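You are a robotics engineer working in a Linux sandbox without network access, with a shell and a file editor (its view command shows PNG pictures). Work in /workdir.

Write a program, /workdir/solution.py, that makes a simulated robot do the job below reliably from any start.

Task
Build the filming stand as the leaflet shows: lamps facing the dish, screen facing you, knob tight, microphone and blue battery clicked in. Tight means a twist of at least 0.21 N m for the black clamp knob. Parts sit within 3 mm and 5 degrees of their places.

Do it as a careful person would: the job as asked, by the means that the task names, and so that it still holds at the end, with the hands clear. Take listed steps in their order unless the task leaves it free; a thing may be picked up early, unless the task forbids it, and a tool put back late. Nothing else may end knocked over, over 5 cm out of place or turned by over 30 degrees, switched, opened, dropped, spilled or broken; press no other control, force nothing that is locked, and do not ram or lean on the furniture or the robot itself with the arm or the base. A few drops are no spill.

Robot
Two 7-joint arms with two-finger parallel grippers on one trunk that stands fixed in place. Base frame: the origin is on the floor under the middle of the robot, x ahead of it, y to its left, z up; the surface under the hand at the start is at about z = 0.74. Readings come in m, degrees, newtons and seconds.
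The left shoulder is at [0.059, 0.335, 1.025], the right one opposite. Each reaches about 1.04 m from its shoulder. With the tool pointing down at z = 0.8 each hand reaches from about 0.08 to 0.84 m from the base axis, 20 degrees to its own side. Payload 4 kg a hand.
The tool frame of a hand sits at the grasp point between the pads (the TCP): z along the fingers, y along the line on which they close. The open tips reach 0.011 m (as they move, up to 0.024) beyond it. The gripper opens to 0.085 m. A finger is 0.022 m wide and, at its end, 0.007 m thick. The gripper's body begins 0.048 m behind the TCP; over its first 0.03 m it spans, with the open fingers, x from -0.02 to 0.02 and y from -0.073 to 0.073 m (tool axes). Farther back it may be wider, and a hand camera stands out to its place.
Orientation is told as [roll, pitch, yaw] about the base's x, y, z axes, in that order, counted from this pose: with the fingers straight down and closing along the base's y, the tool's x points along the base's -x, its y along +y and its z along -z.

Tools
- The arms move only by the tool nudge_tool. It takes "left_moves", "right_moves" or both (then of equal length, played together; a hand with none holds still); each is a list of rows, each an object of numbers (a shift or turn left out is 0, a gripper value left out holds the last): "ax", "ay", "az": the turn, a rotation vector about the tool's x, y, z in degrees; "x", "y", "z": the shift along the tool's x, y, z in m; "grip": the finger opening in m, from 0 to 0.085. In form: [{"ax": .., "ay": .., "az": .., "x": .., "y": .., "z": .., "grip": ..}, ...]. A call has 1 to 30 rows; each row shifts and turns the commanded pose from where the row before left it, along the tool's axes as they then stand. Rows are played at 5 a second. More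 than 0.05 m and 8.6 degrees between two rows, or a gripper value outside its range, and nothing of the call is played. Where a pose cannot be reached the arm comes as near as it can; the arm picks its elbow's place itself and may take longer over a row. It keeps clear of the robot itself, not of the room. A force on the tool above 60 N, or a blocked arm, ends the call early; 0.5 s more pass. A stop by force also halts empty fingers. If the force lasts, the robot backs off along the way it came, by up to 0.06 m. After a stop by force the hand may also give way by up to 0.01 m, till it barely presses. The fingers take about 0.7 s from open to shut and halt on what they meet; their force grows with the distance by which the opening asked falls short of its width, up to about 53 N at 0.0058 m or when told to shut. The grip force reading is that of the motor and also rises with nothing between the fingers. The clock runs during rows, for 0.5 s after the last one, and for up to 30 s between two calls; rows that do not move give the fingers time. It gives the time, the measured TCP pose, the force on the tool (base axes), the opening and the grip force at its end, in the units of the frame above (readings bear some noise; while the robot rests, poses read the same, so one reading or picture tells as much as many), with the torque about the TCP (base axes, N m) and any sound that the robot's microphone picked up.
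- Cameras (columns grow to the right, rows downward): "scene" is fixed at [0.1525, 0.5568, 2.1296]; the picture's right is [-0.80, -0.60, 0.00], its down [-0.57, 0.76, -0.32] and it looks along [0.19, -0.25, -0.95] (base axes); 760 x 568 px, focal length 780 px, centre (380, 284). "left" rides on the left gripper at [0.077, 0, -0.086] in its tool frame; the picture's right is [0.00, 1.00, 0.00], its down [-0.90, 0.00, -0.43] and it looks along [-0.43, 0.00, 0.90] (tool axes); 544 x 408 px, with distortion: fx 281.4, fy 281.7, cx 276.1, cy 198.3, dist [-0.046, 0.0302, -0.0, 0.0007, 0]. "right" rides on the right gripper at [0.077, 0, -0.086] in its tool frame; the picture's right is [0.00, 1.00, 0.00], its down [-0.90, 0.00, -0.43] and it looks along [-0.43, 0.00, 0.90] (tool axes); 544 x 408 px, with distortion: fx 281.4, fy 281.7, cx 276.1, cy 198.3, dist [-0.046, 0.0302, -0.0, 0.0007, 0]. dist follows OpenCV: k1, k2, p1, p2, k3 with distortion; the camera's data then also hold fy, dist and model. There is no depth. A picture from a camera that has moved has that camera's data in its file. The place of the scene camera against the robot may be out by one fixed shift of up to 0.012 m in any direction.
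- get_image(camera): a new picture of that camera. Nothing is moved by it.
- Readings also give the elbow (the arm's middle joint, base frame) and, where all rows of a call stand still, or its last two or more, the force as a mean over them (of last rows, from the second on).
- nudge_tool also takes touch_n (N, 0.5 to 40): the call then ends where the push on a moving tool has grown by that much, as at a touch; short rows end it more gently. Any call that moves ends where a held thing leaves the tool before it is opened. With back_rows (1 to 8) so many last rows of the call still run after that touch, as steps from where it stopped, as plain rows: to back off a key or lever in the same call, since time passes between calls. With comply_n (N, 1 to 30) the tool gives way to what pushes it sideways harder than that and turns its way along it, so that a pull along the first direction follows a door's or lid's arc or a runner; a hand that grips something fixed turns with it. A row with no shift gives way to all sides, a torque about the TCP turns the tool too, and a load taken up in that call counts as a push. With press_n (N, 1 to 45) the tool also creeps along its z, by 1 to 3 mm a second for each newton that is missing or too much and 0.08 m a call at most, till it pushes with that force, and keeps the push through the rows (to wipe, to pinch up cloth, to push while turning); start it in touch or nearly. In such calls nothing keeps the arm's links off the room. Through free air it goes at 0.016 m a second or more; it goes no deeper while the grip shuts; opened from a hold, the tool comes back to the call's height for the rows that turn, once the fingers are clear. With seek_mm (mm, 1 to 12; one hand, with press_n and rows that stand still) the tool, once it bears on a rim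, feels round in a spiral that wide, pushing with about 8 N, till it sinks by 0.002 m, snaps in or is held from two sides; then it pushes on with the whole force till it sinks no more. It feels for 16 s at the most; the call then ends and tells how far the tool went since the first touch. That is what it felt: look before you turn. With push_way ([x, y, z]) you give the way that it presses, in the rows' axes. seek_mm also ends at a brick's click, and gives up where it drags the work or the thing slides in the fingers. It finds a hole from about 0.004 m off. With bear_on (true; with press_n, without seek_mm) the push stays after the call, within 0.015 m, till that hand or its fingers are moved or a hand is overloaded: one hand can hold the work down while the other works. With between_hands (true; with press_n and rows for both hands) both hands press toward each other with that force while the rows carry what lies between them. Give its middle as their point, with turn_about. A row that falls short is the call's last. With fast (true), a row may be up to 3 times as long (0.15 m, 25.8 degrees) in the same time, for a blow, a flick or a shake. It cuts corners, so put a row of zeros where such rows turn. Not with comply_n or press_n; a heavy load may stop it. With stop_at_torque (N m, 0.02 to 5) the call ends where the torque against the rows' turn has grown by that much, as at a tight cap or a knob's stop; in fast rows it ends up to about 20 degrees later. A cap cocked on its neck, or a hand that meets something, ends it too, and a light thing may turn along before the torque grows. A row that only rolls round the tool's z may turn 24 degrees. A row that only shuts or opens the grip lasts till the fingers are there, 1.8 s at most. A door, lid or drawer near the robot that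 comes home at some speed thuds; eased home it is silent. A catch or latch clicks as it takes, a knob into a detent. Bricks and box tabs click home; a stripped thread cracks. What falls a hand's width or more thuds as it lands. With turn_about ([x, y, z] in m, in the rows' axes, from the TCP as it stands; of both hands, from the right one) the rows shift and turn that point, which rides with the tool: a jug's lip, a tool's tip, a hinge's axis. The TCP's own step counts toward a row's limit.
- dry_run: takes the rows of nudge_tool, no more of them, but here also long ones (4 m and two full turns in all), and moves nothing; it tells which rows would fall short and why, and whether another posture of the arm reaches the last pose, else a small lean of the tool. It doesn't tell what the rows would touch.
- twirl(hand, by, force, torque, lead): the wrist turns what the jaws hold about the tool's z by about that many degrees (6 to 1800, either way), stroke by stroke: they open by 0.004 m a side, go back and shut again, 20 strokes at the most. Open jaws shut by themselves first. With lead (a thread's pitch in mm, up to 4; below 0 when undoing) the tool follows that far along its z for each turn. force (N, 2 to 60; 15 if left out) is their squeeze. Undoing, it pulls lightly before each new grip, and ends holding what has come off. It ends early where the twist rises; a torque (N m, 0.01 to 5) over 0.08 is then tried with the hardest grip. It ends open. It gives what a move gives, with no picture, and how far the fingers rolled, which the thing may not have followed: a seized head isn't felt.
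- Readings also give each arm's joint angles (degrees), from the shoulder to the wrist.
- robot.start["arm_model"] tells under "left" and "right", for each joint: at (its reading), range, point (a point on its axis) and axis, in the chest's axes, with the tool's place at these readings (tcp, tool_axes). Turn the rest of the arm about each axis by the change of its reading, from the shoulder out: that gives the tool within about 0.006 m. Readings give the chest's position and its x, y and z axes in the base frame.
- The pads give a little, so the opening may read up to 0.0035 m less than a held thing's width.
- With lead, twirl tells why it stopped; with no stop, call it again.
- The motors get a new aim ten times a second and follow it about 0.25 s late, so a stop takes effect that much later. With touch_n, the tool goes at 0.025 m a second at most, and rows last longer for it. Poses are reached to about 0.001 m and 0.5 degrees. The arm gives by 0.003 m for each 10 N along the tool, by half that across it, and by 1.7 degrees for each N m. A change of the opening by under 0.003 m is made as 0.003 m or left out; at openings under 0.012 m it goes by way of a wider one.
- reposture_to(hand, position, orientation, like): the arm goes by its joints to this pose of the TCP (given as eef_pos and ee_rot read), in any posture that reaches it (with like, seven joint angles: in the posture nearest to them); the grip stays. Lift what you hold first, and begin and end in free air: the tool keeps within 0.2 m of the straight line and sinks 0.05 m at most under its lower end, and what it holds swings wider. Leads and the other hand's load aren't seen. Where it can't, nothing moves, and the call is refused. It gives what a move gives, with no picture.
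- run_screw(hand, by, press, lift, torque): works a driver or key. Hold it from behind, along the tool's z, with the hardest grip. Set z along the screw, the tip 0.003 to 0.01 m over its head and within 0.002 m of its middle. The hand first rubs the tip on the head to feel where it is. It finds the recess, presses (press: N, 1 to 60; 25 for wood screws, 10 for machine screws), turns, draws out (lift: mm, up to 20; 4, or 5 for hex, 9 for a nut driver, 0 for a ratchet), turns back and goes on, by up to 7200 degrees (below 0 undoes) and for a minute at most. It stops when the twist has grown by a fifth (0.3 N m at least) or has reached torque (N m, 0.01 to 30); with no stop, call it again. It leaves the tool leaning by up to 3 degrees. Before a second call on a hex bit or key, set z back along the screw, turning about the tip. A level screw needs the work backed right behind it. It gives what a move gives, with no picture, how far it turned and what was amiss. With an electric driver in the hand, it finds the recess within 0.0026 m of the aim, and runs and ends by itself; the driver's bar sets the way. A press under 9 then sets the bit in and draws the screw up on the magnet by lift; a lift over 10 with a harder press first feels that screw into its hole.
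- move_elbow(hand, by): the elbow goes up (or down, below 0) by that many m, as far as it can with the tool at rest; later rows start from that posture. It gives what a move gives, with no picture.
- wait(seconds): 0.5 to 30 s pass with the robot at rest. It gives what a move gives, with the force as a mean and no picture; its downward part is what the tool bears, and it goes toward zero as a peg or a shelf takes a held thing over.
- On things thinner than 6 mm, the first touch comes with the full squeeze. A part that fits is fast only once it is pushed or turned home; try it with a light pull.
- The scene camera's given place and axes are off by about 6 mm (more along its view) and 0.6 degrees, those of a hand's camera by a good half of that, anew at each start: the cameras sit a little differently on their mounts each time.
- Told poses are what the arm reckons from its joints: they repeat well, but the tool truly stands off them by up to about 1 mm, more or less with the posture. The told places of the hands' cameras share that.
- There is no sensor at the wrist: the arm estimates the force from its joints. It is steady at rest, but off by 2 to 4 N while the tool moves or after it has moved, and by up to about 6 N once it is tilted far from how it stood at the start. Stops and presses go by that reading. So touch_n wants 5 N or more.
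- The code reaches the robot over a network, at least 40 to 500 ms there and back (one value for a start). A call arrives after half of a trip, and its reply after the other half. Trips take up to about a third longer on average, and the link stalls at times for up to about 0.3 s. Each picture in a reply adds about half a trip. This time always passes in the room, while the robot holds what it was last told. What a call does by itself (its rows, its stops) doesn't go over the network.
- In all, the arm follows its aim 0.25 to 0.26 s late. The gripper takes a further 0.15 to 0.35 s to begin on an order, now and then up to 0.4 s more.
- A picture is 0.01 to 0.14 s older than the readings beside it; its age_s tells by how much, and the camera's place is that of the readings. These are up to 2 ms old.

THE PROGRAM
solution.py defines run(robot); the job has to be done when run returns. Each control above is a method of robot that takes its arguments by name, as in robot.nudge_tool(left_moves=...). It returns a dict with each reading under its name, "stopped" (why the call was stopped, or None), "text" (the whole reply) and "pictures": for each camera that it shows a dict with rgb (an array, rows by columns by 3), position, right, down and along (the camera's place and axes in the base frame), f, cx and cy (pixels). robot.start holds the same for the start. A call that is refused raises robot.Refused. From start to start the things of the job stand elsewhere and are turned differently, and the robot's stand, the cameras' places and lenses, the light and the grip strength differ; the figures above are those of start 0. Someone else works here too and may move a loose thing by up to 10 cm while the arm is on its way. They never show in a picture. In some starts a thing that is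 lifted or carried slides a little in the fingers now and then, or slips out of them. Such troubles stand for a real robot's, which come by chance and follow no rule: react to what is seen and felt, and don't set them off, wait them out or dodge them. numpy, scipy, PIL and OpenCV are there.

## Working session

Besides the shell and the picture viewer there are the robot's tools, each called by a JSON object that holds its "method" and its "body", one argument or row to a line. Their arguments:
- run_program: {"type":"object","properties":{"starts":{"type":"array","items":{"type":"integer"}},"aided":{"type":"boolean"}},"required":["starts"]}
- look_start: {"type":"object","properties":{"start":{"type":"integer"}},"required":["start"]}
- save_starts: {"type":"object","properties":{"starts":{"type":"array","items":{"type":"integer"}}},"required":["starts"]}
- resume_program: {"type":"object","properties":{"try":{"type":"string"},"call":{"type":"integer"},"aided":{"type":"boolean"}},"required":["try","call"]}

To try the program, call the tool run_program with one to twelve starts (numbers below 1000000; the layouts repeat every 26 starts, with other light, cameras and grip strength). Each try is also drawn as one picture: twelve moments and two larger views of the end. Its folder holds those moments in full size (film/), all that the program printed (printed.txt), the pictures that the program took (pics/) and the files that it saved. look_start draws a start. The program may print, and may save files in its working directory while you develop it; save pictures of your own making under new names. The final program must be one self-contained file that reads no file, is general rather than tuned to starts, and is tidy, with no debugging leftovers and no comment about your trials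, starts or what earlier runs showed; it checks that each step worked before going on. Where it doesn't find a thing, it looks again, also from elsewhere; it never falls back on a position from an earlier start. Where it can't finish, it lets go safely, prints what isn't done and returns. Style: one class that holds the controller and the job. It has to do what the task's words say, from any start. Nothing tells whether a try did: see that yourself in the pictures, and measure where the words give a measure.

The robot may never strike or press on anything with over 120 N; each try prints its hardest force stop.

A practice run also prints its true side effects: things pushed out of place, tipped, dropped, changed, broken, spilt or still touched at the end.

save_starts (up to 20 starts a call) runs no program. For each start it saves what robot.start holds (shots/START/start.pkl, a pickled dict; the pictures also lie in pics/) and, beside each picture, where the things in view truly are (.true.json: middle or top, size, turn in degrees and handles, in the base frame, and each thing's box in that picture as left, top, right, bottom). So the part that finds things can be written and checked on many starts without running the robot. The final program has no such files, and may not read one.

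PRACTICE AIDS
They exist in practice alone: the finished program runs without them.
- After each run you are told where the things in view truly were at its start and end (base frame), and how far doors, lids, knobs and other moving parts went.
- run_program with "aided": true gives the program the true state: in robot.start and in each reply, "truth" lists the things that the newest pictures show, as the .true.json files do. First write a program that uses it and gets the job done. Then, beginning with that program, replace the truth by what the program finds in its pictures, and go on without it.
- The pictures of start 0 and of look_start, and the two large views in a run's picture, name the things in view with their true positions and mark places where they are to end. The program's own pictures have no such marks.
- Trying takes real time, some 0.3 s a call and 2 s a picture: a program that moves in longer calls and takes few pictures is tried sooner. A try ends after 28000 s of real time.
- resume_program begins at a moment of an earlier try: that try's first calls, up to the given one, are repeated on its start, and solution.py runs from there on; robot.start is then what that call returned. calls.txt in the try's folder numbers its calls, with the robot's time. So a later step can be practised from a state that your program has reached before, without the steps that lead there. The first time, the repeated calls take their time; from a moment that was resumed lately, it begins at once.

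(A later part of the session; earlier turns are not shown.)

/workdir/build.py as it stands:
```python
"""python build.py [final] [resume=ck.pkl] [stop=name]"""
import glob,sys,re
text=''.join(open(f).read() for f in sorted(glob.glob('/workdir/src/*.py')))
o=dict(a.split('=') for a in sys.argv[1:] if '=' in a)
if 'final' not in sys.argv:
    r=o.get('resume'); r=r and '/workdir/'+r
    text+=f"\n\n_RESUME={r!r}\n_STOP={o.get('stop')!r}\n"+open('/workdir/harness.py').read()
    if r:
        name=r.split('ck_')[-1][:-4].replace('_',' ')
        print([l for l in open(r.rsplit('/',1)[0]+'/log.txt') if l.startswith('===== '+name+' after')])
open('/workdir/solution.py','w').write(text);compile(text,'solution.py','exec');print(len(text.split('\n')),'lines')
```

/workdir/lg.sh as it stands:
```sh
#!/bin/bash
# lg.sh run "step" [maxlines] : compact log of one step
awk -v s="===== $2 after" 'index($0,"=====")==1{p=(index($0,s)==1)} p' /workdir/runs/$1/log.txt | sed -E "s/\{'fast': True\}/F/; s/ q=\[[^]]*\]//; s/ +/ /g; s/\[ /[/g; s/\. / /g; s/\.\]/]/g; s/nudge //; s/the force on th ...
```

```bash
cd /workdir && W=130 ./lg.sh 016_start73 microphone 60 | grep -A7 '#383' | cut -c1-120; echo; W=140 ./lg.sh 016_start70 'reflector card' 34 | tail -22 | grep -v see_stand_base; echo; W=150 ./lg.sh 016_start65 base 22
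```

```text
 #383 r n=8 {'press_n': 45, 'push_way': [0.72, 0.01, 0.69]} p=[614.6 21.2 956.8] r=[-1 47 178] F=[-2.3 -4.3 41.4] w=17.5
#384 r n=2 p=[618.3 18.4 951.2] r=[0 46 178] F=[6.1 -5.4 32.3] w=44.1 
#385 r n=4 p=[610.8 19.9 960.3] r=[0 44 178] F=[0.2 0.4 2.5] w=38.8 STOP stopped in row 2 (right hand): the held thing l
!! microphone: the right hand was stopped: stopped in row 2 (right hand): the held thing left the tool; the commanded po
> free_hand left
> free_hand right
 #386 r n=3 p=[610.8 19.5 1010.2] r=[0 44 178] F=[0.6 0 1.3] w=38.8 
> find_again microphone@[634.4 21 910.5][0.6 2.3 178 ]

#123 l n=2 p=[618.2 405.9 823.4] r=[0 0 90] F=[0.2 -2 0 ] w=4.1 
#124 l n=4 p=[617.8 406.5 853.5] r=[0 0 90] F=[0.5 0.8 -1.6] w=4.1 
> insert left reflector card [558.6 17.2 755 ][0 0 -91.8]
 #125 l n=19 p=[559.6 51.9 856.9] r=[0 0 88] F=[0.4 0.4 0.9] w=4.1 
 ~ 0126_005_see_held_card d=[0.9 0.1 0 ][0 0.7 0.2] due=245 e=0.49 c=0.73
 #127 l n=4 p=[559.8 7.9 857.4] r=[0 0 89] F=[0.1 -1.2 -1.6] w=4.1 
 #128 l n=3 {t8} p=[559.5 8.4 847.2] r=[0 -1 88] F=[0.9 0.7 0.6] w=4.1 
 ~ 0129_007_see_held_card d=[0.8 0.1 0.1][0.1 0.5 0.1] due=244 e=0.50 c=0.70
 #130 l n=2 p=[559.5 8.6 846.1] r=[0 -1 88] F=[0.4 0 1.6] w=4.1 
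 > press_in left reflector card [559.5 8.6 828.1][180 1.1 -91.6] [0 0 1] 0.0000
 #131 l n=5 {t6} p=[559.6 8.9 846.1] r=[0 -1 88] F=[0.4 0.3 0.4] w=4.1 STOP stopped in row 3 (left hand): touch; the commanded pose now lies
 #132 l n=1 {'press_n': 10, 'seek_mm': 3, 'push_way': [0.02, 0.0, 1.0]} p=[560.2 8.1 835.1] r=[0 -4 88] F=[0.5 -1.7 0.7] w=4.1 STOP stopped 
 #133 l n=3 {t10} p=[560.5 7.1 834.2] r=[0 -4 88] F=[0.5 -1.3 0.2] w=4.1 STOP stopped in row 3 (left hand): touch; the commanded pose now li
 < press_in cpu=0.0 0.0061
#134 l n=2 p=[559.8 7.9 834.3] r=[0 -4 88] F=[0.6 -1.3 0.9] w=26.0 
#135 l n=4 p=[560.2 7.9 883.8] r=[0 -4 88] F=[0.7 -1.1 -1.6] w=26.0 
> see_seated left card@[560.3 20.7 761.7][0.5 2.9 -92.1] reflector card
 #136 l n=2 p=[560.2 8 883.5] r=[0 -4 88] F=[0.7 -1.1 -1.5] w=85.3 
 ~ 0137_010_seated_card d=[0 0.1 0 ][0.6 0.3 0.3] due=211 e=0.32 c=0.32

===== base after call 57 real=236
> place_base
 > plan_base [0.55 0.07] 98.4100
 < plan_base cpu=1.9 .
 > carry_base .
 #58 r n=14 F p=[410.3 -457.5 1071.3] r=[0 0 -90] F=[0.3 -1.5 0.2] w=85.1 
 #59 move_ r n=0 {'by': 0.3} p=[410.4 -457.4 1071.2] r=[0 0 -90] F=[0.6 -1.3 0.5] w=85.1 right hand out of reach, approached as far as the arm can: ro
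 > reach_round left base@[595.6 62.2 740 ][0 0.1 171.6] grasp([-95 -30 44][180 0 180] w=24 c=0.4)
 #60 l n=12 F p=[694.6 78.6 814.5] r=[0 0 172] F=[1.1 0.5 1.3] w=85.1 
 ~ 0061_001_reach_round_base d=[0.4 0 0.2][0 0 0.1] due=2728 e=0.42 c=0.82
 #62 l n=3 p=[694.1 78.1 814 ] r=[0 0 172] F=[0.6 0.2 1.4] w=46.4 
 #63 l n=8 {t8} p=[692.9 78.2 784.9] r=[0 0 172] F=[0.5 0.3 1.4] w=46.4 
 > reach_round right base@[595.2 62.2 739.9][0 0.1 171.7] grasp([100 -30 44][180 0 180] w=24 c=0.3)
 > unwind right
 #64 r n=3 F p=[410.2 -457.3 1070.3] r=[0 0 -90] F=[0.3 -1 0.1] w=85.1 
 #65 repos r n=0 {'position': [0.41, 0.46, 1.07], 'orientation': [0, 0, -90], 'like': [-22, 9, 0, 88, 0, 83, 118]} p=[410.1 -457.6 1069.8] r=[0 0 -90]
!! base: there is no way for the right hand
> free_hand left
 #66 l n=3 p=[692.7 78.2 820.2] r=[0 0 172] F=[0.9 0.4 -2 ] w=46.4 
> free_hand right
> find_base_again
 #67 l n=2 p=[692.7 78.2 820.1] r=[0 0 172] F=[0.8 0.4 -2 ] w=85.1 
```

```bash
cd /workdir && wc -l src/*.py harness.py build.py dev.py && cat src/e_job.py
```

```text
   418 src/a_geometry.py
    70 src/b_parts.py
   265 src/c_vision.py
   366 src/c_z_search.py
   200 src/d_arm.py
   211 src/d_grasp.py
   955 src/e_job.py
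   107 harness.py
    11 build.py
    45 dev.py
  2648 total


# ---------------------------------------------------------------------------------------------
# The job.
# ---------------------------------------------------------------------------------------------

def leaflet_step(name, kind, host, seat, depth, clicks=False, press=(0, 0)):
    """A part's seat in its host, how deep it goes in and where on its top it is pushed home (millimetres)."""
    top = SHAPES[kind].corners[:, 2].max()
    return Record(name=name, kind=kind, host=host, seat=seat, depth=depth * MM, clicks=clicks,
                  press=np.array([press[0] * MM, press[1] * MM, top]))


STEPS = [
    leaflet_step('reflector card', 'card', 'base', at(0, 26, 15), 14),
    leaflet_step('dish', 'dish', 'base', at(0, -30, 15), 4),
    leaflet_step('monitor', 'monitor', 'base', at(-78, 72, 15), 20),
    leaflet_step('power bank', 'power bank', 'base', at(78, 72, 15), 20),
    leaflet_step('left stalk', 'stalk', 'base', at(-100, -30, 15), 25),
    leaflet_step('right stalk', 'stalk', 'base', at(100, -30, 15), 25),
    leaflet_step('left lamp', 'head', 'left stalk', at(3, 0, 70, 90), 20),
    leaflet_step('right lamp', 'head', 'right stalk', at(-3, 0, 70, -90), 20),
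    leaflet_step('left diffuser', 'diffuser', 'left lamp', at(0, -12.65, 4.5), 45.5),
    leaflet_step('right diffuser', 'diffuser', 'right lamp', at(0, -12.65, 4.5), 45.5),
    leaflet_step('left lamp battery', 'yellow battery', 'left lamp', at(0, 5, 28), 22),
    leaflet_step('right lamp battery', 'yellow battery', 'right lamp', at(0, 5, 28), 22),
    leaflet_step('column', 'column', 'base', at(0, 70, 15), 50),
    leaflet_step('boom', 'boom', 'column', at(0, -32.5, 146), 24, press=(0, 50)),
    leaflet_step('knob', 'knob', 'boom', at(0, 32.5, 32), 8),
    leaflet_step('microphone', 'microphone', 'boom', at(0, 80.3, 18), 14, clicks=True),
    leaflet_step('camera', 'camera', 'boom', at(0, -67.5, 1.2), 18),
    leaflet_step('windshield', 'windshield', 'microphone', at(0, 0, 34), 26),
    leaflet_step('blue battery', 'blue battery', 'camera', at(0, 0, 25), 22, clicks=True),
]
TRAYS = ('grey tray', 'beige tray')
HOLDERS = [('card', 'grey tray', at(-75, 35, 10)), ('monitor', 'grey tray', at(80, 35, 10)),
           ('column', 'grey tray', at(-105, 115, 10)), ('stalk', 'grey tray', at(-20, 115, 10)),
           ('stalk', 'grey tray', at(40, 115, 10)), ('diffuser', 'beige tray', at(-100, 110, 10)),
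           ('diffuser', 'beige tray', at(-10, 110, 10))]
SEARCH_ORDER = ['boom', 'dish', 'windshield', 'yellow battery', 'blue battery', 'monitor', 'head', 'camera',
                'microphone', 'knob', 'card', 'power bank', 'diffuser', 'column', 'stalk']
KNOB_PITCH, KNOB_TWIST = 1.25, 0.36
FACING_YAW = -90
BASE_LIFT = 0.02

HANDS = ('left', 'right')
OTHER = {'left': 'right', 'right': 'left'}
SIDE = {'left': 1, 'right': -1}
EASY_POSTURES = {'left': [-38, 15, 0, 81, 0, 84, 126], 'right': [-22, 9, 0, 88, 0, 83, 118]}
ROOM = box_set([as_box(block(1100, 2400, 0, TABLE / MM, 750)), as_box(block(500, 1100, 0, 880, -80))])
WALL = box_set([as_box(block(2000, 200, 0, 2000, 500, -900))])  # counted from the middle of the work
FLAT = spreads(0.05, 4, 4, 0.2)
LEANING = spreads(1, 4, 4, 0.6)
SEATED = spreads(0.8, 1.5, 1.5, 0.3)


class StandBuilder:
    """Drives the robot, keeps track of where everything is, and works through the leaflet."""

    def __init__(self, robot):
        self.robot, self.readings = robot, dict(robot.start)
        chest = pose(np.transpose(robot.start['chest axes']), robot.start['chest position'])
        self.arms = {hand: make_arm(robot.start['arm_model'][hand], chest) for hand in HANDS}
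        self.tools = {hand: self.read_tool(hand) for hand in HANDS}
        self.told_mounts = {hand: [] for hand in HANDS}
        self.corrections = {hand: np.eye(4) for hand in HANDS}
        self.furniture, self.parts, self.built, self.held = {}, [], {}, {}
        self.unseen = box_set([as_box(block(900, 2000, 0, 975, 700))])
        self.edge, self.middle, self.clicked = None, 0.1, False

    # ----- The robot's state ------------------------------------------------------------------

    def read_tool(self, hand):
        roll, pitch, yaw = self.readings[f'{hand}_ee_rot']
        return pose(tool_rotation(yaw, pitch, roll), self.readings[f'{hand}_eef_pos'])

    def set_tool(self, hand, tool):
        self.tools[hand] = tool
        if hand in self.held:
            self.held[hand].pose = tool @ inverse(self.held[hand].grasp.pose)

    def joints(self, hand):
        return np.array(self.readings[f'{hand}_joint angles'], float)

    def opening(self, hand):
        return float(np.clip(self.readings[f'{hand}_width'], 0, OPEN))

    def call(self, control, **arguments):
        try:
            reply = getattr(self.robot, control)(**arguments)
        except self.robot.Refused as refusal:
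            raise RuntimeError(f'{control} was refused: {refusal}') from refusal
        self.readings.update(reply)
        self.clicked |= 'click' in str(reply.get('heard'))
        for hand in HANDS:
            self.set_tool(hand, self.read_tool(hand))
        return reply

    def spans(self, hand, width):
        """Whether the fingers stand as they do on something of this width."""
        return max(0.3 * width, width - 0.007) < self.opening(hand)

    def check_hold(self, hand):
        """Raises if the hand should hold a part and its fingers have shut further than that allows."""
        part = self.held.get(hand)
        if part and not self.spans(hand, part.grasp.width):
            del self.held[hand]
            part.doubtful = True
            raise RuntimeError(f'the {part.kind} slipped out of the {hand} hand')

    # ----- What stands where --------------------------------------------------------------------

    def things(self, *without):
        everything = [*self.furniture.values(), *self.parts]
        return [thing for thing in everything if thing.pose is not None and not any(thing is other for other in without)]

    def known(self, *without):
        return [(thing.shape, thing.pose) for thing in self.things(*without)]

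    def scenery(self, *without):
        """The boxes of the ground (table and plates) and of everything that stands on it."""
        ground, others = [ROOM], [self.unseen, placed(WALL, pose(position=self.middle * EY))]
        for thing in self.things(*without):
            boxes = placed(thing.shape.hull, thing.pose)
            plates = int(thing.shape.floor > 0)
            ground.append(some(boxes, slice(plates)))
            others.append(some(boxes, slice(plates, None)))
        return joined(ground), joined(others)

    def arm_boxes(self, hand):
        frames = limb_frames(self.arms[hand], self.joints(hand)[None])[0]
        return joined([placed(hand_boxes(self.opening(hand)), self.tools[hand]), *map(placed, LIMBS, frames)])

    def obstacles(self, hand):
        return joined([*self.scenery(self.held.get(hand)), self.arm_boxes(OTHER[hand])])

    def body(self, hand):
        """The boxes of the hand and of what it holds, in the tool frame."""
        part = self.held.get(hand)
        return loaded_hand(part.shape, part.grasp) if part else hand_boxes(self.opening(hand))

    def add_part(self, kind, t):
        self.parts.append(Record(kind=kind, shape=SHAPES[kind], pose=t, doubtful=t is None, grasp=None, jammed=False))
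        return self.parts[-1]

    def is_loose(self, part):
        return not any(part is other for other in [*self.built.values(), *self.held.values()])

    def move_stand(self, name, t):
        """Notes a new pose for a built part; whatever is built on it goes along."""
        change = t @ inverse(self.built[name].pose)
        for step in STEPS:
            if step.host == name and step.name in self.built:
                self.move_stand(step.name, change @ self.built[step.name].pose)
        self.built[name].pose = t

    # ----- Moving -----------------------------------------------------------------------------

    def play_together(self, rows, **options):
        """Plays equally many rows for each of some hands and tells why they were stopped, if they were."""
        stopped = None
        for first in range(0, max(map(len, rows.values()), default=0), 30):
            if not stopped:
                stopped = self.call('nudge_tool', **{f'{hand}_moves': rows[hand][first:first + 30] for hand in rows}, **options)['stopped']
        return stopped

    def play(self, hand, rows, **options):
        stopped = self.play_together({hand: rows}, **options)
        self.check_hold(hand)
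        return stopped

    def shift_to(self, hand, goal, step=0.02, opening=None):
        """A short straight move through free air."""
        rows = [] if opening is None else [{'grip': opening}]
        stopped = self.play(hand, rows + rows_along(self.tools[hand], straight_way(self.tools[hand], goal, step, 6)) + [{}])
        if stopped:
            raise RuntimeError(f'the {hand} hand was stopped: {stopped}')

    def feel_to(self, hand, goal, force=8):
        """A slow straight move that ends at a touch; tells by how much it fell short."""
        self.play(hand, rows_along(self.tools[hand], straight_way(self.tools[hand], goal, 0.004, 1.5)), touch_n=force)
        return np.linalg.norm(goal[:3, 3] - self.tools[hand][:3, 3])

    def grip(self, hand, opening):
        self.call('nudge_tool', **{f'{hand}_moves': [{'grip': opening}, {}]})

    def let_go(self, hand):
        part = self.held.pop(hand)
        self.grip(hand, best_opening(part.grasp.width, self.tools[hand], self.scenery(part)[1]))

    def rise(self, hand, least=0.03):
        """Goes straight up until the hand and its load are clear of everything."""
        goal = cleared(self.body(hand), self.tools[hand], joined(self.scenery(self.held.get(hand))), least)
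        self.shift_to(hand, goal, 0.012 if hand in self.held else 0.025)

    def route(self, hand, goal):
        return plan_route(self.arms[hand], self.joints(hand), self.tools[hand], goal, self.body(hand), self.obstacles(hand))

    def follow(self, hand, route):
        loaded = hand in self.held
        pace, rows = (0.04, 8.2) if loaded else (0.07, 17), []
        for start, end, long_way in route.legs:
            if np.abs(start - end).max() > 1e-6:
                rows += rows_along(start, straight_way(start, end, *pace, long_way)) + [{}]
        stopped = self.play(hand, rows + [{}], fast=not loaded)
        miss = inverse(route.legs[-1][1]) @ self.tools[hand]
        if stopped or np.linalg.norm(miss[:3, 3]) > 0.012 or angle_of(miss) > 6:
            raise RuntimeError(f'the {hand} hand did not arrive: {stopped or "it fell short"}')
        if elbow_swivel(self.arms[hand], self.joints(hand)) > 28:
            self.call('move_elbow', hand=hand, by=0.3)

    def travel(self, hand, goal):
        """Takes the hand to a pose clear of things, by way of its resting posture if need be."""
        route = self.route(hand, goal)
        if route is None:
            self.unwind(hand)
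            route = self.route(hand, goal)
        if route is None:
            raise RuntimeError(f'there is no way for the {hand} hand')
        self.follow(hand, route)

    def unwind(self, hand):
        """Brings the arm back to an easy posture at its side."""
        route = self.route(hand, self.rest_pose(hand))
        if route:
            self.follow(hand, route)
        else:
            self.shift_to(hand, shifted(self.tools[hand], max(1.1 - self.tools[hand][2, 3], 0) * EZ), 0.03)
        self.call('reposture_to', hand=hand, position=self.rest_pose(hand)[:3, 3].tolist(),
                  orientation=[0, 0, 90 * SIDE[hand]], like=EASY_POSTURES[hand])
        self.check_hold(hand)

    def rest_pose(self, hand):
        return pose(tool_rotation(90 * SIDE[hand]), (0.41, self.middle + 0.53 * SIDE[hand], 1.07))

    def rest(self, hand):
        if np.linalg.norm(self.tools[hand][:3, 3] - self.rest_pose(hand)[:3, 3]) > 0.03:
            self.travel(hand, self.rest_pose(hand))

    # ----- Looking ----------------------------------------------------------------------------

    def view_of(self, hand, picture):
        told = camera_pose(picture)
        self.told_mounts[hand].append(inverse(self.read_tool(hand)) @ told)
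        mount = np.median(self.told_mounts[hand], 0)
        self.set_tool(hand, told @ inverse(pose(Rotation.from_matrix(mount[:3, :3]).as_matrix(), mount[:3, 3])))
        fingers = placed(joined([finger_boxes(self.opening(hand)), link_boxes(self.opening(hand))]), self.tools[hand])
        return make_view(picture, hand, self.tools[hand], joined([fingers, self.arm_boxes(OTHER[hand])]), self.corrections[hand])

    def look(self, hand):
        return self.view_of(hand, self.robot.get_image(camera=hand)['pictures'][hand])

    def look_at(self, hand, target, distance, sight=-EZ, yaw=None):
        """A list with a view of a point, taken roughly along `sight`; empty if there is no way to take one."""
        if self.opening(hand) < OPEN - 0.005:
            self.grip(hand, OPEN)
        tools = np.concatenate([viewpoints(target, distance * more) for more in (1, 1.25)])
        like = self.tools[hand][:3, :3] if yaw is None else tool_rotation(yaw, -10)
        costs = (0.7 * strain(self.arms[hand], tools) + (angle_between(tools[:, :3, :3] @ SIGHT, sight) / 14) ** 2
                 + (angle_of(like.T @ tools[:, :3, :3]) / (70 if yaw is None else 20)) ** 2 + 2 * (np.arange(len(tools)) >= len(STANCES)))
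        order = np.argsort(costs)[:min(np.isfinite(costs).sum(), 400)]
        for k in order[box_gaps(hand_boxes(OPEN), tools[order], self.obstacles(hand)) > 0.021][:12]:
            route = self.route(hand, tools[k])
            if route:
                self.follow(hand, route)
                return [self.look(hand)]
        return []

    def look_round(self, target, distance, count=3, slant=28):
        """Views of a point from several sides, by the hand on its side."""
        hand = 'left' if target[1] > 0.02 else 'right'
        self.rest(OTHER[hand])
        ways = turn(EZ, CHANCE.uniform(-20, 20) + (np.arange(count) - (count - 1) / 2) * 270 / count) @ turn(EY, -slant) @ -EZ
        return [view for way in ways for view in self.look_at(hand, target, distance, way)]

    def survey(self, offset=0):
        """Views of both trays, of the table round them and of the base."""
        views = []
        for hand, tray in zip(HANDS, (self.furniture['grey tray'], self.furniture['beige tray'])):
            self.rest(OTHER[hand])
            for k in range(4):
                yaw = SIDE[hand] * (25 + 85 * k + offset)
                for side in (-1, 1) if k < 2 else (1, -1):
                    views += self.look_at(hand, tray.pose[:3, 3] + 0.02 * EX + side * 0.14 * turn(EZ, yaw) @ EX, 0.35, yaw=yaw)
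< truncated lines 297-698 >
...kind; only the one at the seat, if one has been left there."""
        parts = [part for part in self.parts if part.kind == step.kind and self.is_loose(part)]
        shape, seat = SHAPES[step.kind], self.seat_of(step)
        there = [part for part in parts if part.pose is not None and box_gaps(shape.hull, part.pose, placed(shape.hull, seat))[0] < 0.01]
        return there[:1] or parts

    def plan_step(self, step, detours=3):
        """The loose part that is the easiest to bring to the step's seat, and the plan; clears the way if need be."""
        parts = self.parts_for(step)
        goals = self.seat_of(step) @ SHAPES[step.kind].symmetries
        extra, usable = np.zeros(len(goals)), None
        if step.kind == 'knob':
            poses = grasps_of('knob').pose
            usable = (poses[:, 2, 2] < -0.999) & (np.linalg.norm(poses[:, :2, 3], axis=1) < MM)
        elif step.depth > 0.012:
            goals = np.concatenate([goals, shifted(goals, (step.depth - 0.009) * EZ)])
            extra = np.r_[extra, extra + 1.5]
        planner = functools.partial(self.plan_transfer, goals=goals, extra=extra, usable=usable)
        seen = [part for part in parts if not part.doubtful]
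        plans = sorted(((planner(part), part) for part in seen), key=lambda item: item[0].cost if item[0] else np.inf)
        for plan, part in plans:
            if plan and (plan.cost < 12 or detours == 0):
                return part, plan
            relay = detours and self.plan_relay(part, planner, plan.cost - 5 if plan else np.inf)
            if relay:
                self.set_aside(part, relay)
                return self.plan_step(step, detours - 1)
            if plan:
                return part, plan
        for part in seen if detours else ():
            near = [other for other in self.parts if other is not part and other.pose is not None and self.is_loose(other)]
            near.sort(key=lambda other: box_gaps(other.shape.hull, other.pose, placed(part.shape.hull, part.pose), 0.1)[0])
            for other in near[:3]:
                if planner(part, without=[other]) or self.plan_transfer(part, *self.spare_places(part), without=[other]):
                    self.set_aside(other)
                    return self.plan_step(step, detours - 1)
        for part in parts:
            part.doubtful = True
        raise RuntimeError(f'there is no way to take a {step.kind} to its place')

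    def plan_relay(self, part, planner, most):
        """A plan that lays the part down where the planner then finds a cheaper way for it, or None."""
        goals, extra = self.spare_places(part, 600)
        was, best = part.pose, None
        for goal in best_distinct(part.shape, goals, -extra, 0.08, 12):
            first = self.plan_transfer(part, goal[None], 0)
            part.pose = goal
            then = first and planner(part)
            part.pose = was
            if then and first.cost + then.cost < most:
                best, most = first, first.cost + then.cost
            if most < 9:
                break
        return best

    def hover_pose(self, hand, step, goal):
        """A tool pose over the seat from which the camera sees the host past the held part."""
        part, host = self.held[hand], self.built[step.host]
        obstacles, body = joined(self.scenery(part)), self.body(hand)
        above = cleared(body, goal @ part.grasp.pose, obstacles, step.depth + 0.015)
        back = unit(-above[:3, 0] * (1, 1, 0))
        mouth = apply(host.pose, host.shape.points)
        mouth = mouth[np.argsort(np.linalg.norm(mouth - apply(self.seat_of(step), step.depth * EZ), axis=1))[:80]]
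        best, least = above, np.inf
        for shift, lift in itertools.product((0, 0.015, 0.03, 0.045), (0, 0.02)):
            tool = shifted(above, shift * back + lift * EZ)
            screens = placed(joined([placed(part.shape.hull, inverse(part.grasp.pose)), finger_boxes(part.grasp.width)]), tool)
            cost = boxes_hide(screens, apply(tool, MOUNT[:3, 3]), mouth).mean() + 6 * (shift + lift)
            if cost < least and box_gaps(body, tool, obstacles)[0] > 0.012 and strain(self.arms[hand], tool) < strain(self.arms[hand], above) + 1:
                best, least = tool, cost
        return best

    def look_across(self, hand, step):
        """A list with the other hand's view of the held part, shifted so that it shows the host where that is thought to be."""
        other, host = OTHER[hand], self.built[step.host]
        mouth = apply(step.seat, step.depth * EZ)
        across = unit(self.tools[hand][:3, 1] * (1, 1, 0))
        views = self.look_at(other, apply(host.pose, mouth), 0.24, across * np.sign(across @ (0.6, SIDE[hand], 0)) - 0.8 * EZ)
        self.rest(other)
        for view in views:
            found = refitted(host.shape, host.pose, [view], self.known(host), spreads(0.2, 0.2, 1.5, 1), 0.002, SLIDING)
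            if found.edges > 0.3:
                view.camera = shifted(view.camera, apply(host.pose, mouth) - apply(found.pose, mouth))
        return views

    def aim(self, hand, step, goal, both=False):
        """Looks at the held part and at its host, with one camera or both, and returns the part's seat as it now shows."""
        view = self.look(hand)
        self.see_held(hand, [view])
        self.see_stand(view, step.host)
        if both:
            self.see_held(hand, [view, *self.look_across(hand, step)])
        return nearest_alike(self.held[hand].shape, self.seat_of(step), goal)

    def insert(self, hand, step, goal):
        """Lowers the held part into its seat, as deep as the fingers may go."""
        part = self.held[hand]
        for attempt in range(3):
            self.travel(hand, self.hover_pose(hand, step, goal))
            goal = self.aim(hand, step, goal)
            up = goal[:3, 2]
            tool = goal @ part.grasp.pose
            self.shift_to(hand, shifted(tool, (self.tools[hand][:3, 3] - tool[:3, 3]) @ up * up))
            self.feel_to(hand, shifted(tool, (step.depth + 0.005) * up))
            goal = self.aim(hand, step, goal, attempt > 0)
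            tool, up = goal @ part.grasp.pose, goal[:3, 2]
            heights = np.arange(0, max(step.depth - 0.005, MM), MM)
            free = np.isfinite(crowding(np.full(len(heights), part.grasp.width), shifted(tool, heights[:, None] * up), *self.scenery(part)))
            if not free.any() and step.kind != 'knob':
                raise RuntimeError(f'the {part.kind} sits too badly in the hand')
            lowest = heights[np.argmax(free)]
            self.shift_to(hand, shifted(tool, (step.depth + 0.003) * up))
            self.clicked = False
            height = self.press_in(hand, step, tool, up, lowest)
            if height < step.depth - 0.004 or step.depth < 0.01:
                return self.press_to_click(hand, up) if step.clicks and lowest == 0 else None
            self.rise(hand, 0.015)
        raise RuntimeError(f'the {part.kind} does not go into its seat')

    def press_in(self, hand, step, tool, up, lowest):
        """Goes down until the part bears, and feels round for the hole if it bears on the rim."""
        def height():
            return (self.tools[hand][:3, 3] - tool[:3, 3]) @ up

        def lower(force):
            self.feel_to(hand, shifted(self.tools[hand], (lowest - (0.002 if lowest == 0 else 0) - height()) * up), force)

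        lower(6)
        if step.depth > 0.01 and height() > step.depth - 0.004:
            self.play(hand, [{}], press_n=10, seek_mm=3, push_way=(-up @ self.tools[hand][:3, :3]).tolist())
        if step.depth > 0.01 and lowest + 0.002 < height() < step.depth - 0.001:
            lower(10)
        return height()

    def press_to_click(self, hand, up):
        """Pushes ever harder until a click is heard."""
        for force in (20, 32, 45):
            if not self.clicked:
                self.play(hand, [{}] * 8, press_n=force, push_way=(-up @ self.tools[hand][:3, :3]).tolist())

    def tighten(self, hand):
        """Screws the knob down until the twist has risen to what is asked."""
        knob = self.held.pop(hand)
        knob.doubtful, start = True, self.tools[hand][2, 3]
        for _ in range(6):
            reply = self.call('twirl', hand=hand, by=1800, force=20, torque=KNOB_TWIST, lead=KNOB_PITCH)
            if reply['stopped']:
                break
        knob.pose = shifted(knob.pose, (self.tools[hand][2, 3] - start) * EZ)
        if 'torque asked' not in str(reply['stopped']):
            raise RuntimeError(f'the knob did not get tight: {reply["stopped"]}')

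    def push_home(self, part, step):
        """Pushes on the part's top with the shut fingertips of a hand, and returns that hand."""
        seat, height = self.seat_of(step), self.height_over_seat(part, step)
        top = apply(nearest_alike(part.shape, part.pose, seat), step.press)
        yaws = heading(seat[:3, 1]) + np.arange(0, 360, 180 if step.kind in ('head', 'camera') else 30)
        yaw, pitch = np.array(list(itertools.product(yaws, (0, -12, 12, -24, 24)))).T
        r = tool_rotation(yaw, pitch)
        tools = pose(r, top - r @ (tip_reach(0) * EZ) - 0.009 * np.sign(-r[:, 2, :1] * (pitch != 0)[:, None]) * r[:, :, 0])
        costs = (pitch / 12) ** 2 + crowding(np.zeros(len(tools)), shifted(tools, -(height + MM) * EZ), *self.scenery(part))
        costs = np.array([costs + strain(self.arms[hand], shifted(tools, 0.02 * EZ)) + (angle_of(inverse(self.tools[hand]) @ tools) / 150) ** 2
                          + 3 * np.linalg.norm(self.tools[hand][:3, 3] - top) for hand in HANDS])
        for h, k in zip(*np.unravel_index(np.argsort(costs, None)[:min(np.isfinite(costs).sum(), 10)], costs.shape)):
            hand = HANDS[h]
            self.rest(OTHER[hand])
            self.grip(hand, 0)
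            route = self.route(hand, shifted(tools[k], 0.025 * EZ))
            if route:
                self.follow(hand, route)
                self.shift_to(hand, shifted(tools[k], 0.01 * EZ))
                self.feel_to(hand, shifted(tools[k], -(height + 0.006) * EZ), 12)
                if step.clicks:
                    self.press_to_click(hand, EZ)
                self.shift_to(hand, shifted(self.tools[hand], 0.045 * EZ), 0.012)
                return hand
        raise RuntimeError(f'there is no way to push on the {part.kind}')

    def seated_fit(self, part, step, views):
        """The best pose for a part that stands in its seat, home or not."""
        others = self.known(part)
        poses = self.seat_of(step) @ pose(position=np.arange(0, step.depth + 0.003, 0.003)[:, None] * EZ)
        poses = poses[np.unique([0, np.argmax(pose_scores(part.shape, poses, views, MM).sum(0))])]
        poses = [fitted(part.shape, t, views, others, spreads(1.5, 2, 0.7, 1), 3, about=t[:3, 3]) for t in poses]
        home, *raised = [judged(part.shape, t, views, others) for t in poses]
        return raised[0] if raised and raised[0].evidence > 1.15 * home.evidence + 5 else home

    def see_seated(self, hand, part, step):
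        """Looks at a part that has just been let go of, and returns how far above its seat it stands."""
        if self.opening(hand) < OPEN - 0.005 and box_gaps(hand_boxes(OPEN), self.tools[hand], self.obstacles(hand))[0] > 0.008:
            self.grip(hand, OPEN)
        view = self.look(hand)
        self.see_stand(view, step.host)
        found = self.seated_fit(part, step, [view])
        if found.edges < 0.4 or found.colours < 0.4:
            found = self.seated_fit(part, step, self.look_round(apply(found.pose, part.shape.middle), 0.24, 3, 35))
        if found.edges < 0.3 or found.colours < 0.3:
            raise RuntimeError(f'the {part.kind} does not show in its seat')
        part.pose, part.doubtful = found.pose, False
        return self.height_over_seat(part, step)

    def fit_part(self, step):
        """One step of the leaflet: fetches the part, puts it in, drives it home and checks it."""
        part = self.parts_for(step)[0]
        height = np.inf if part.doubtful else self.height_over_seat(part, step)
        if step.kind == 'knob' or part.jammed or height > step.depth - 0.004:
            part, plan = self.plan_step(step)
            on_thread = step.kind == 'knob' and height < step.depth - 0.0015
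            hand = self.take(part, plan) if on_thread else self.fetch(part, plan)
            if not on_thread:
                self.insert(hand, step, plan.goal)
            if step.kind == 'knob':
                self.tighten(hand)
            else:
                self.let_go(hand)
            part.doubtful, part.jammed = True, False
            self.rise(hand, 0.04)
            height = self.see_seated(hand, part, step)
        self.finish_part(part, step, height)

    def finish_part(self, part, step, height):
        """Pushes a part home if it stands proud of its seat or hasn't clicked, and notes it as built."""
        if step.kind not in ('dish', 'knob') and np.isfinite(height) and (height > 0.002 or step.clicks and not self.clicked):
            height = self.see_seated(self.push_home(part, step), part, step)
        if height > (0.005 if step.kind == 'dish' else 0.003):
            part.jammed = not (step.clicks and self.clicked)
            raise RuntimeError(f'the {part.kind} is not home')
        part.pose = shifted(part.pose, -height * EZ)
        self.built[step.name] = part

    def persist(self, name, action, kind=None):
        """Tries an action a few times, freeing the hands and looking again after each trouble."""
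        for attempt in range(6):
            try:
                for hand in HANDS if attempt else ():
                    self.free_hand(hand)
                if self.built['base'].doubtful:
                    self.find_base_again()
                for part in self.parts:
                    if part.doubtful and self.is_loose(part) and (part.kind == kind or part.pose is not None):
                        self.find_again(part)
                return action()
            except RuntimeError as trouble:
                print(f'{name}: {trouble}')
        raise RuntimeError(f'gave up on the {name}')

    def build(self):
        self.find_everything()
        self.persist('base', self.place_base)
        for step in STEPS:
            if step.name not in self.built:
                self.persist(step.name, functools.partial(self.fit_part, step), step.kind)

    def run(self):
        try:
            self.build()
        except RuntimeError as trouble:
            print(trouble)
        for hand in HANDS:
            try:
                self.free_hand(hand)
                self.rest(hand)
            except RuntimeError as trouble:
                print(trouble)
        undone = [step.name for step in STEPS if step.name not in self.built]
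        print('Not done: ' + ', '.join(undone) if undone else 'The filming stand is built.')


def run(robot):
    StandBuilder(robot).run()
```

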